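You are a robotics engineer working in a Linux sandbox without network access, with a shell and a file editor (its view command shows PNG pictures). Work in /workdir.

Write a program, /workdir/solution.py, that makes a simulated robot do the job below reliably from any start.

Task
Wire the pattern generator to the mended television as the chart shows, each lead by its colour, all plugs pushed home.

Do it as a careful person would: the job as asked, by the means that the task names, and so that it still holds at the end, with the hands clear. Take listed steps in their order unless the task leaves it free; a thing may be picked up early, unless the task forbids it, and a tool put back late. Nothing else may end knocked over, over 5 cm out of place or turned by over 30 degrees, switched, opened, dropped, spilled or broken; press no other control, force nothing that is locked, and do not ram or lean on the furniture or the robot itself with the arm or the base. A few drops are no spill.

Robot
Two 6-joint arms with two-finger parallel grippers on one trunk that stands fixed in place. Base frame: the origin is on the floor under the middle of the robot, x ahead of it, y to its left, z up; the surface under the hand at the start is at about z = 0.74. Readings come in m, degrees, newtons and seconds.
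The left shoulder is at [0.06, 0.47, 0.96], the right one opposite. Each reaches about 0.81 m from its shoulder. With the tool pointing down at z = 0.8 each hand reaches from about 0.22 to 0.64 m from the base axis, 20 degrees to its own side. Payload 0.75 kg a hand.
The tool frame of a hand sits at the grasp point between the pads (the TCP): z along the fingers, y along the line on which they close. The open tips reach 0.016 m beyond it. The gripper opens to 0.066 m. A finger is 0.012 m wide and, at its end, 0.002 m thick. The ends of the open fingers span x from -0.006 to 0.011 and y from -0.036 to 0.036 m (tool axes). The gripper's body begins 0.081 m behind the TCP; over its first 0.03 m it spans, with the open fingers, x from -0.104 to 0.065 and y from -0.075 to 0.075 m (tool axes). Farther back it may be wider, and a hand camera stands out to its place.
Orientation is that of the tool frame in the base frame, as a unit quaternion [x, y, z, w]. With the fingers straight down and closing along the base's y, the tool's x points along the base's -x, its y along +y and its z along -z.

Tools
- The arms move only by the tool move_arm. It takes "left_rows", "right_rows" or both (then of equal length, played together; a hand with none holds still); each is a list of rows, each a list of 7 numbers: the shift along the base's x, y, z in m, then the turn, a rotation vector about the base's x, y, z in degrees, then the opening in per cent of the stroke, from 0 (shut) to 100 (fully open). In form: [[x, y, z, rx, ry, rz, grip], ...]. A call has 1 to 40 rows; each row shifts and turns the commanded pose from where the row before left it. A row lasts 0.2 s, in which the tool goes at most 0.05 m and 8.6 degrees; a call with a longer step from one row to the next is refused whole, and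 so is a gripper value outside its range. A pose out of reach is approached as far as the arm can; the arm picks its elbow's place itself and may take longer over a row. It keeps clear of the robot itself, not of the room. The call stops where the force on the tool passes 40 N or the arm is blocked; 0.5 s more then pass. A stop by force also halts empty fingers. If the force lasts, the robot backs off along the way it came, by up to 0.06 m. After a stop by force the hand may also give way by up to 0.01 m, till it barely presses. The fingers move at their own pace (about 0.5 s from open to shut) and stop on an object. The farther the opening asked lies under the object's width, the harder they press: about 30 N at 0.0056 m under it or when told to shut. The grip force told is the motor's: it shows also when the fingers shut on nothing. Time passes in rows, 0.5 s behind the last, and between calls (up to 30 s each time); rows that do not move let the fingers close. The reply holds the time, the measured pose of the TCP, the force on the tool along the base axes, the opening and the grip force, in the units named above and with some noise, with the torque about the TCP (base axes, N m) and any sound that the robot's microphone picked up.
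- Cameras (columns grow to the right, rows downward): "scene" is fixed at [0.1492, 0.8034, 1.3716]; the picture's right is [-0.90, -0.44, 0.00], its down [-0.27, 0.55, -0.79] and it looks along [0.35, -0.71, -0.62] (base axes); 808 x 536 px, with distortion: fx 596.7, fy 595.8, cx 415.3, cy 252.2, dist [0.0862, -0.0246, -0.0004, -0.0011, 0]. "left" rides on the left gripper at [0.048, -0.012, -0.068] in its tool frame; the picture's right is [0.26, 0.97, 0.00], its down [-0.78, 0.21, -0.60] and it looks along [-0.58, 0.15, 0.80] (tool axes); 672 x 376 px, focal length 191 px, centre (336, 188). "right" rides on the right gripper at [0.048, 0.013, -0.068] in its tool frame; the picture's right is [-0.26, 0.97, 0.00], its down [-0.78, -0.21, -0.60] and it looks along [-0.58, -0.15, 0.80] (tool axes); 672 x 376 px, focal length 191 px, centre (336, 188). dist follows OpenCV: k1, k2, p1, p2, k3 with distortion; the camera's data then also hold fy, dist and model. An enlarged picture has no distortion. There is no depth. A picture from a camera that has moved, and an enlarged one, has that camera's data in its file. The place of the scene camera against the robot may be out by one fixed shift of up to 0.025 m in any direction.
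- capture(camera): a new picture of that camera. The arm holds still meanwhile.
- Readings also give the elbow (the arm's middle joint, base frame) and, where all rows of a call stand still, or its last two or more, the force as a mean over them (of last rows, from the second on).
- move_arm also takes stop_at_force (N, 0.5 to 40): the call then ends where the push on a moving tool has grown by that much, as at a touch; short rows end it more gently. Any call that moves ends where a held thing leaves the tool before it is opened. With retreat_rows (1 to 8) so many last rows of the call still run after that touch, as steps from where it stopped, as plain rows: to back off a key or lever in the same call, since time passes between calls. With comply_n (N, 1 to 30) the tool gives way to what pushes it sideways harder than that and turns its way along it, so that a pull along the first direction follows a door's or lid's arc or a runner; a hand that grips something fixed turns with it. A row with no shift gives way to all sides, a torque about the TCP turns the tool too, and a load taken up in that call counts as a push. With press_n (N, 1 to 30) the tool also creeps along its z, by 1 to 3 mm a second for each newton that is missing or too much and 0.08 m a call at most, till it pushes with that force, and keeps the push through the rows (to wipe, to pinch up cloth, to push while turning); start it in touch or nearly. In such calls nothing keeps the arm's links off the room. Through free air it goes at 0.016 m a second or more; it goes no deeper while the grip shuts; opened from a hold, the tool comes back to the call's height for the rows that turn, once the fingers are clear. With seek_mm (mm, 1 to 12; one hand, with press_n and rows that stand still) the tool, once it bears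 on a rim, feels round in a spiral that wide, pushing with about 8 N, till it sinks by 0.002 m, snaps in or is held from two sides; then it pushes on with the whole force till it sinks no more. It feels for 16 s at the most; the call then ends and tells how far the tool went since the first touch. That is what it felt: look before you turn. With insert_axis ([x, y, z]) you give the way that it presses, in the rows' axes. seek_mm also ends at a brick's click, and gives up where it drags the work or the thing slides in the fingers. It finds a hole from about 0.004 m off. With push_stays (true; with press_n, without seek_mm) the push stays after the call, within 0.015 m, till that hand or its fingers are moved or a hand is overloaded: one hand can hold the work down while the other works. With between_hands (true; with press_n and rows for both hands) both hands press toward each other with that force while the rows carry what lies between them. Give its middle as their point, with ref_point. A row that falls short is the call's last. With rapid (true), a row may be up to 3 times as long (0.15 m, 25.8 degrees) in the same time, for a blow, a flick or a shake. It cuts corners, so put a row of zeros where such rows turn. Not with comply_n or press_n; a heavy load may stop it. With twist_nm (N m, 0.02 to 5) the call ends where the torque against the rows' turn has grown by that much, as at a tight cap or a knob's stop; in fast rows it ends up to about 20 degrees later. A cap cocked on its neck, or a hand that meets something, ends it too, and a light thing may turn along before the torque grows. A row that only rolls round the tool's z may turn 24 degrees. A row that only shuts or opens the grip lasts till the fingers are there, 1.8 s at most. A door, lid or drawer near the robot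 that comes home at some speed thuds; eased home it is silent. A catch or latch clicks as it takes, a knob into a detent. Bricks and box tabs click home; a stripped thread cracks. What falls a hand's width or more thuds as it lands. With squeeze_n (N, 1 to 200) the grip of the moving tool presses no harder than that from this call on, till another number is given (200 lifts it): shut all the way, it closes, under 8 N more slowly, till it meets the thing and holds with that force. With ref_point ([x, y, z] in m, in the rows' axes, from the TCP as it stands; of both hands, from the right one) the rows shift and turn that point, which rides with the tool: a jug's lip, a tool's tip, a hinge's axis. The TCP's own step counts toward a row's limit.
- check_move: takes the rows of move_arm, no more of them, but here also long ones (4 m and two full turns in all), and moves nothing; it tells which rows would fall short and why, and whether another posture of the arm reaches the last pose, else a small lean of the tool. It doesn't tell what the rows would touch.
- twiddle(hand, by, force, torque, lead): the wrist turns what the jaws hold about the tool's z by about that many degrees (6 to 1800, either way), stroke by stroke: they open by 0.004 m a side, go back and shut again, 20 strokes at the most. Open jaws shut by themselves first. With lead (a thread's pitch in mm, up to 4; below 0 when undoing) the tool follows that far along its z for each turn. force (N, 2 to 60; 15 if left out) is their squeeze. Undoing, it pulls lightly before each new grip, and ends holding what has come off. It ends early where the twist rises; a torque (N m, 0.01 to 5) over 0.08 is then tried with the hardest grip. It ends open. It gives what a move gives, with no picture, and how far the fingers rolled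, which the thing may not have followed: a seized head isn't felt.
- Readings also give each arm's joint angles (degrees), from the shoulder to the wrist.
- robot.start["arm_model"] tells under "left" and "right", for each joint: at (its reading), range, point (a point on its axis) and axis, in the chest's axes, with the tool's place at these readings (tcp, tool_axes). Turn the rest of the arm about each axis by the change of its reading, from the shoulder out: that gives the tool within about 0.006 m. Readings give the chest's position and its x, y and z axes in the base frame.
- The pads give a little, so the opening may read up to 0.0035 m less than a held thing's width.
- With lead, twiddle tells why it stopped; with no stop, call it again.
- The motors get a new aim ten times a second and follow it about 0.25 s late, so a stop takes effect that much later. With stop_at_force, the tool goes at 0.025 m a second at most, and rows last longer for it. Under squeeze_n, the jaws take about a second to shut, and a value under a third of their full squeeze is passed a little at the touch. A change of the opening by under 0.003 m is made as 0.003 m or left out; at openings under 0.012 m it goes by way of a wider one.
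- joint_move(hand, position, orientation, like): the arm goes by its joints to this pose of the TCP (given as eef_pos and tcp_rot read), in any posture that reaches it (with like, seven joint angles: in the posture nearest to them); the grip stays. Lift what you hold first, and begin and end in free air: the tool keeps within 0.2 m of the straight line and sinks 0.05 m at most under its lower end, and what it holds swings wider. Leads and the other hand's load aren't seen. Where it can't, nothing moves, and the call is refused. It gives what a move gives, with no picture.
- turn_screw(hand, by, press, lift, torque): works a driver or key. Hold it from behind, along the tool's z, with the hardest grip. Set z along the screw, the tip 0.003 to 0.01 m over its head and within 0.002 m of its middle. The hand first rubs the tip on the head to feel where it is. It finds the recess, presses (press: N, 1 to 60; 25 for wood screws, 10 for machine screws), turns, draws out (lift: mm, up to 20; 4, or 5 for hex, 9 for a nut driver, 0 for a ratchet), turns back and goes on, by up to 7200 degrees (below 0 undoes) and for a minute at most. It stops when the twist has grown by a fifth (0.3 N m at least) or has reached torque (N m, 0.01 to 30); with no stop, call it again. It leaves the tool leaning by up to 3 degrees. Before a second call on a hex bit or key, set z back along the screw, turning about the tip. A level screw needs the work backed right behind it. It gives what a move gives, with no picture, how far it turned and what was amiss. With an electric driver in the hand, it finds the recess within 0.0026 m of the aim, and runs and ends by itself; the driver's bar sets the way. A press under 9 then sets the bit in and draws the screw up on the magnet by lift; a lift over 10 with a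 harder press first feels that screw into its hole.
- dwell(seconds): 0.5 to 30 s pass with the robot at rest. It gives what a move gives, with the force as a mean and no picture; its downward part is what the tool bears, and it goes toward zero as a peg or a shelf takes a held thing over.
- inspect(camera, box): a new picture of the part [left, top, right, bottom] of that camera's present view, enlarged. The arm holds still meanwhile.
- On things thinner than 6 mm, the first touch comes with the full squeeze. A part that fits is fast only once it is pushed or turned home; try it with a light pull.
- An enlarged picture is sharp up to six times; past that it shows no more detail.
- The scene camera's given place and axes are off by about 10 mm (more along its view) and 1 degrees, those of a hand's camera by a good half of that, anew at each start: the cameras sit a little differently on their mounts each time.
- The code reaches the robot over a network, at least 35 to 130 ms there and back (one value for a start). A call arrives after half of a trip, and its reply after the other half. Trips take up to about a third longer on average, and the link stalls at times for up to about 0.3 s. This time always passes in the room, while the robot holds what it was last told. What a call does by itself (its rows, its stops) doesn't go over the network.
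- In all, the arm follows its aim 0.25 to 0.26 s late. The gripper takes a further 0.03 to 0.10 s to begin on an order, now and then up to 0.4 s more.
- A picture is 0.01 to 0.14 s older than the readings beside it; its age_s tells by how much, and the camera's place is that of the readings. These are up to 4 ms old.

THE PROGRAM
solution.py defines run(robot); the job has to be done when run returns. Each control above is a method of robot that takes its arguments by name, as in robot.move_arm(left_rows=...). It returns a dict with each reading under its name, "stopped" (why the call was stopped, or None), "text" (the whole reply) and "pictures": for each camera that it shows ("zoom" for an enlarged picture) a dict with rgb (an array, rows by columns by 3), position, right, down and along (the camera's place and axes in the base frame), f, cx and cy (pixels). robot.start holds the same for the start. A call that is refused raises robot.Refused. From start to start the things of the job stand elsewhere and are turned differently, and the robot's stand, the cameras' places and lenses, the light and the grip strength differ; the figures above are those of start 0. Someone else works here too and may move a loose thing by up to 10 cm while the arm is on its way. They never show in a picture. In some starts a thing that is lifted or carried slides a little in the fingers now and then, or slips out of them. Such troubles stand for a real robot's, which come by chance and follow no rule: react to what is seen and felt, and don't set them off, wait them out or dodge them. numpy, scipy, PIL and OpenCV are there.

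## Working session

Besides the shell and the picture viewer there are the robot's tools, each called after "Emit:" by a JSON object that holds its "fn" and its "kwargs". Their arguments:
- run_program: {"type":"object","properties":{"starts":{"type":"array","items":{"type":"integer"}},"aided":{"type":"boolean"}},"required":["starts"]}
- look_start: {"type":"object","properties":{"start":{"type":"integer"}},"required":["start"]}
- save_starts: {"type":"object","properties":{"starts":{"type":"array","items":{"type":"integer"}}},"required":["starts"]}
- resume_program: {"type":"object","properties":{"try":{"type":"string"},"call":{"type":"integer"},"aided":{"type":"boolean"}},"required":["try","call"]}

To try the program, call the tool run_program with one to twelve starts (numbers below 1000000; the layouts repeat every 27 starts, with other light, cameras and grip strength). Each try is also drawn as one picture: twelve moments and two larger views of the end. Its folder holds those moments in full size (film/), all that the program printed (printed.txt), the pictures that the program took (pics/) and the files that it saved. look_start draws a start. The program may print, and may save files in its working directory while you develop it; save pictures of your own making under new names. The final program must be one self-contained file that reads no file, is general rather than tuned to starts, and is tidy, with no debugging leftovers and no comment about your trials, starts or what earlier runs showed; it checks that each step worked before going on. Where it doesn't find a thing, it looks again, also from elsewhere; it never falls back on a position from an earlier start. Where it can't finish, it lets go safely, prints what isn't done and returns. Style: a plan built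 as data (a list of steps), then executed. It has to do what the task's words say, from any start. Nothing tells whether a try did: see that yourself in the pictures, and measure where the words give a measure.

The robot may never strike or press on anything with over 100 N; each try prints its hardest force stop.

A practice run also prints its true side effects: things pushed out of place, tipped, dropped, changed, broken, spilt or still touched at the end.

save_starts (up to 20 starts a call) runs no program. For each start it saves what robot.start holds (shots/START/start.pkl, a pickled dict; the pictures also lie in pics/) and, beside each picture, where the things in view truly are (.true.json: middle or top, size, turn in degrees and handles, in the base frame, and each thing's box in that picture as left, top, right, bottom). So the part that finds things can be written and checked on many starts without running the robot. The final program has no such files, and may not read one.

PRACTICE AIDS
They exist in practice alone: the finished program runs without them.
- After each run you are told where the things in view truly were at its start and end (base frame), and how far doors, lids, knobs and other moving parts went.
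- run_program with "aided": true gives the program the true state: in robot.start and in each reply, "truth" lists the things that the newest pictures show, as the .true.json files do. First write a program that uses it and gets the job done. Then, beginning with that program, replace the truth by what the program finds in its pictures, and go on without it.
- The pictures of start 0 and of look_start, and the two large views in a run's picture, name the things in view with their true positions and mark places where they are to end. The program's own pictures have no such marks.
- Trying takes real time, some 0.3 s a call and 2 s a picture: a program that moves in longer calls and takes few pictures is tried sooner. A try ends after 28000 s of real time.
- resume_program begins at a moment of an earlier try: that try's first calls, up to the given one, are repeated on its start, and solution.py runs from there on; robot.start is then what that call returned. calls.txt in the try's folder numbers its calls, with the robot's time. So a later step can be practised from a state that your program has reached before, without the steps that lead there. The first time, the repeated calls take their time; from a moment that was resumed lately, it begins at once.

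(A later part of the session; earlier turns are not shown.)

View /tmp/e4.png

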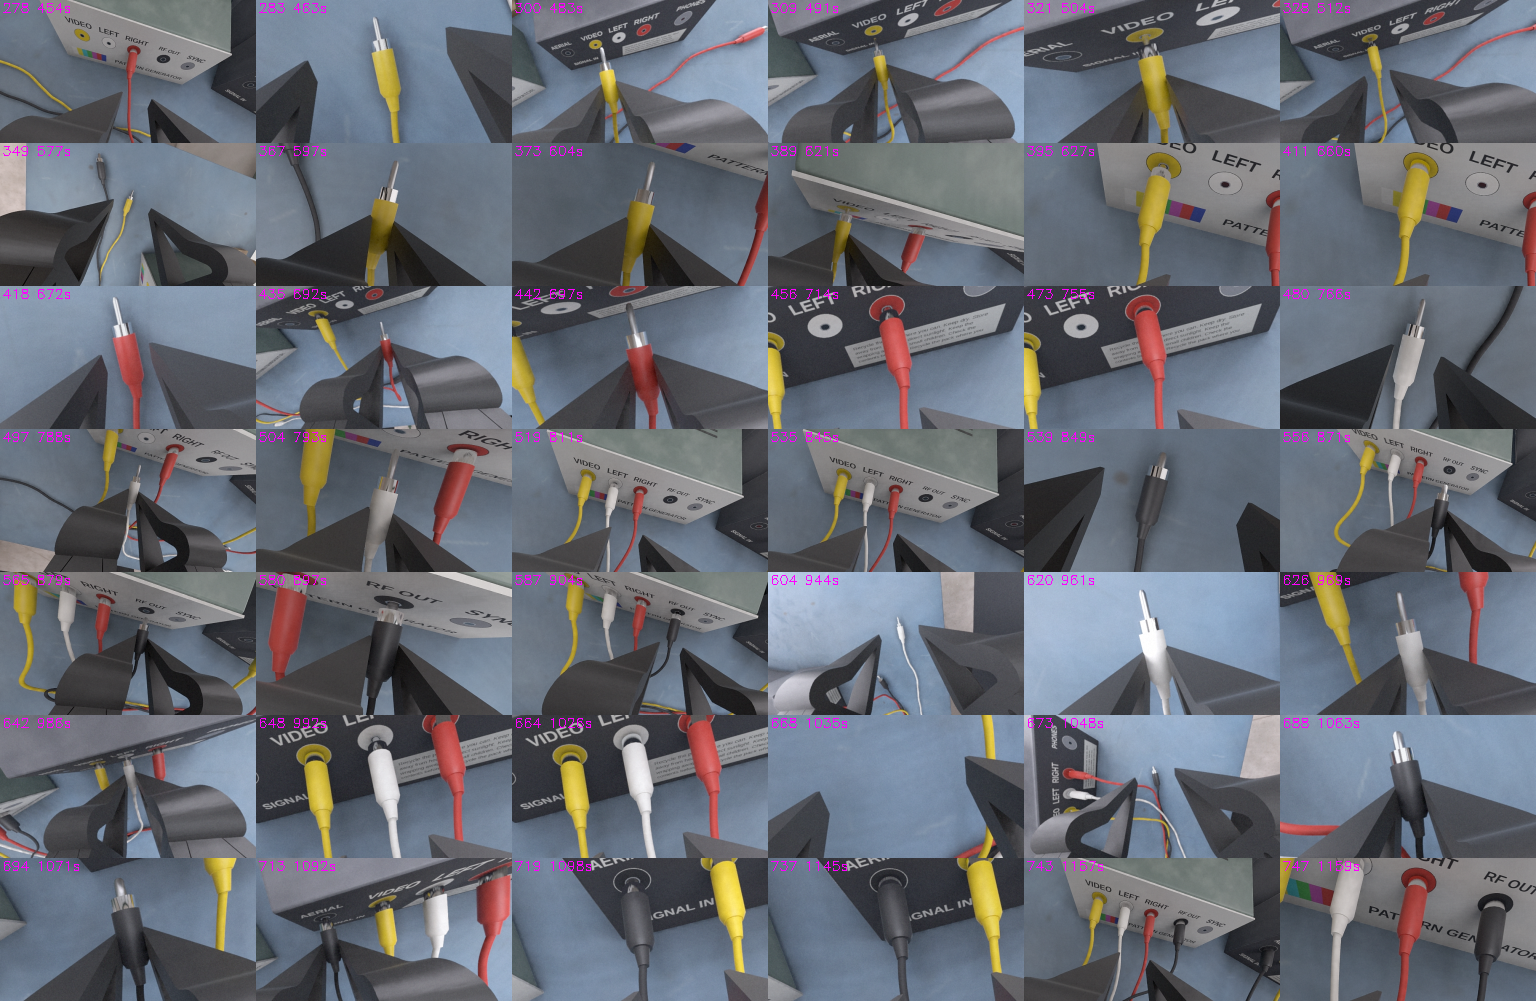

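```bash
cd /workdir && python -m py_compile solution.py && echo compiles; cmp solution.py runs/055_start300/solution.py && echo "same as tried"; grep -nE "^(import|from) " solution.py; echo ---; grep -niE "open\(|imread|imwrite|pickle|np\.load|np\.save|truth|debug|TODO|trial|earlier run|start [0-9]" solution.py; echo ---; grep -n "print(" solution.py; echo ---; sed -n 1,60p solution.py; echo ...; tail -90 solution.py; for s in 300 302 303 305 308 309 311 312 313 315 317 318; do echo "$s: $(cat runs/055_start$s/printed.txt | tr '\n' '|')"; done
```

```text
compiles
same as tried
9:from collections import namedtuple
11:import cv2
12:import numpy as np
13:from scipy.optimize import least_squares
14:from scipy.spatial.transform import Rotation
---
---
2319:                print(f"Could not {step.aim}: {trouble}.")
2333:    print("Not done: " + "; ".join(undone) + "." if undone else "All eight plugs are home, as the chart shows.")
---
"""Wire the pattern generator to the television as the chart shows, each lead by its colour.

The hand cameras and the arms are first calibrated against the fingers and the two devices' panels.
Then each plug is found on the table, taken, led into its socket by sight and touch, pushed home and
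looked at again. The plan is a list of steps, made anew from what is known whenever a step fails.

Unless said otherwise, lengths are in metres and a pose is a 4 x 4 matrix in the base frame.
"""
from collections import namedtuple

import cv2
import numpy as np
from scipy.optimize import least_squares
from scipy.spatial.transform import Rotation


# ---------------------------------------------------------------- geometry

def rot(axis, degrees):
    return Rotation.from_euler(axis, degrees, degrees=True).as_matrix()


def turn(vector):
    return cv2.Rodrigues(np.array(vector, float))[0]


def rotvec(matrix):
    return Rotation.from_matrix(matrix).as_rotvec()


def unit(v):
    return v / np.maximum(np.linalg.norm(v, axis=-1, keepdims=True), 1e-12)


def frame(axes=None, origin=(0, 0, 0)):
    T = np.eye(4)
    T[:3, :3] = np.eye(3) if axes is None else axes
    T[:3, 3] = origin
    return T


def inv(T):
    return frame(T[:3, :3].T, -T[:3, :3].T @ T[:3, 3])


def apply(T, points):
    return np.asarray(points, float) @ T[:3, :3].T + T[:3, 3]


def nudge(T, change):
    """T shifted (m) and turned (rad) in its own axes."""
    return T @ frame(turn(change[3:]), change[:3])


def gap(a, b):
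    """The shift and the turn, in the outer axes, that lead from pose a to pose b."""
    return np.concatenate([b[:3, 3] - a[:3, 3], rotvec(b[:3, :3] @ a[:3, :3].T)])


def moved_by(T, way):
...
            own = np.linalg.norm(socket.pose[:2, 3] - plugs[socket].centre[:2])
            return np.linalg.norm(mouths - plugs[socket].centre[:2], axis=1).min() + 0.1 * own

        def effort(socket, taken):
            close = frozenset(other for other in taken if other is not socket
                              and np.linalg.norm(plugs[socket].centre[:2] - other.pose[:2, 3]) < 0.17)
            if (socket, close) not in efforts:
                choice = self.choose_hold(plugs[socket], socket, self.boxes() + [other.box() for other in close])
                efforts[socket, close] = choice[0] if choice else np.inf
            return efforts[socket, close]

        def hinders(socket):
            return any(effort(other, done + [socket]) > effort(other, done) + 2 for other in plugs)

        waiting = sorted(sockets, key=lambda socket: (socket.setbacks, nearness(socket)))
        while waiting:
            socket = next((socket for socket in waiting if not hinders(socket)), None)
            if socket is None:
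                socket = min(plugs, key=nearness)
                turns.append((socket, True))
            else:
                turns.append((socket, False))
                waiting.remove(socket)
                done.append(socket)
            plugs.pop(socket, None)
        return turns

    def withdraw(self, hand):
        """Open the hand and take it well away from the work."""
        hand.opening = max(hand.opening, 0.03)
        try:
            self.park(hand)
        except Trouble:
            hand.slide(moved_by(hand.pose, (-0.03, 0, max(0.02, TABLE + 0.16 - hand.pose[2, 3]))), 0.015)
            self.park(hand)


# ---------------------------------------------------------------- the plan

Step = namedtuple("Step", "aim action subject")
MOST_SETBACKS = 5


def preparation(job):
    """The steps that come before any plug is touched."""
    hands, devices = job.hands.values(), job.devices.values()
    return ([Step(f"calibrate the {hand.side} camera", job.learn_mount, hand) for hand in hands]
            + [Step(f"find the {device.name}", job.locate, device) for device in devices]
            + [Step(f"calibrate the {hand.side} arm", job.learn_arm, hand) for hand in hands]
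            + [Step("look for the plugs", job.survey, tuple(SHAPES))])


def wiring(job):
    """The steps that are still to do, as things stand."""
    sockets = [socket for socket in job.sockets if socket.setbacks < MOST_SETBACKS]
    steps = [Step(f"make room for {socket}", job.put_aside, socket) if aside
             else Step(f"connect {socket}", job.connect, socket)
             for socket, aside in job.order([socket for socket in sockets if not socket.home])]
    sockets.sort(key=lambda socket: socket.device.name)
    return steps + [Step(f"confirm {socket}", job.verify, socket) for socket in sockets]


def leaving(job):
    """The steps that leave the hands open and clear of the work."""
    return [Step(f"withdraw the {hand.side} hand", job.withdraw, hand) for hand in job.hands.values()]


def execute(robot, steps, tries=1):
    """Do the steps in their order. Gives the first that doesn't work out, or None."""
    for step in steps:
        for _ in range(tries):
            try:
                step.action(step.subject)
                break
            except (Trouble, robot.Refused, ValueError, cv2.error) as trouble:
                print(f"Could not {step.aim}: {trouble}.")
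        else:
            return step
    return None


def run(robot):
    job = Job(robot)
    if execute(robot, preparation(job), tries=3) is None:
        while failed := execute(robot, wiring(job)):
            failed.subject.setbacks += 1
    for step in leaving(job):
        execute(robot, [step], tries=2)
    undone = [str(socket) for socket in job.sockets if not socket.home]
    print("Not done: " + "; ".join(undone) + "." if undone else "All eight plugs are home, as the chart shows.")
300: Could not connect the black lead in AERIAL of the television: its plug doesn't go home.|Could not connect the black lead in AERIAL of the television: its plug is no longer where it was seen.|All eight plugs are home, as the chart shows.|
302: All eight plugs are home, as the chart shows.|
303: All eight plugs are home, as the chart shows.|
305: All eight plugs are home, as the chart shows.|
308: All eight plugs are home, as the chart shows.|
309: All eight plugs are home, as the chart shows.|
311: All eight plugs are home, as the chart shows.|
312: All eight plugs are home, as the chart shows.|
313: All eight plugs are home, as the chart shows.|
315: All eight plugs are home, as the chart shows.|
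317: All eight plugs are home, as the chart shows.|
318: All eight plugs are home, as the chart shows.|
```

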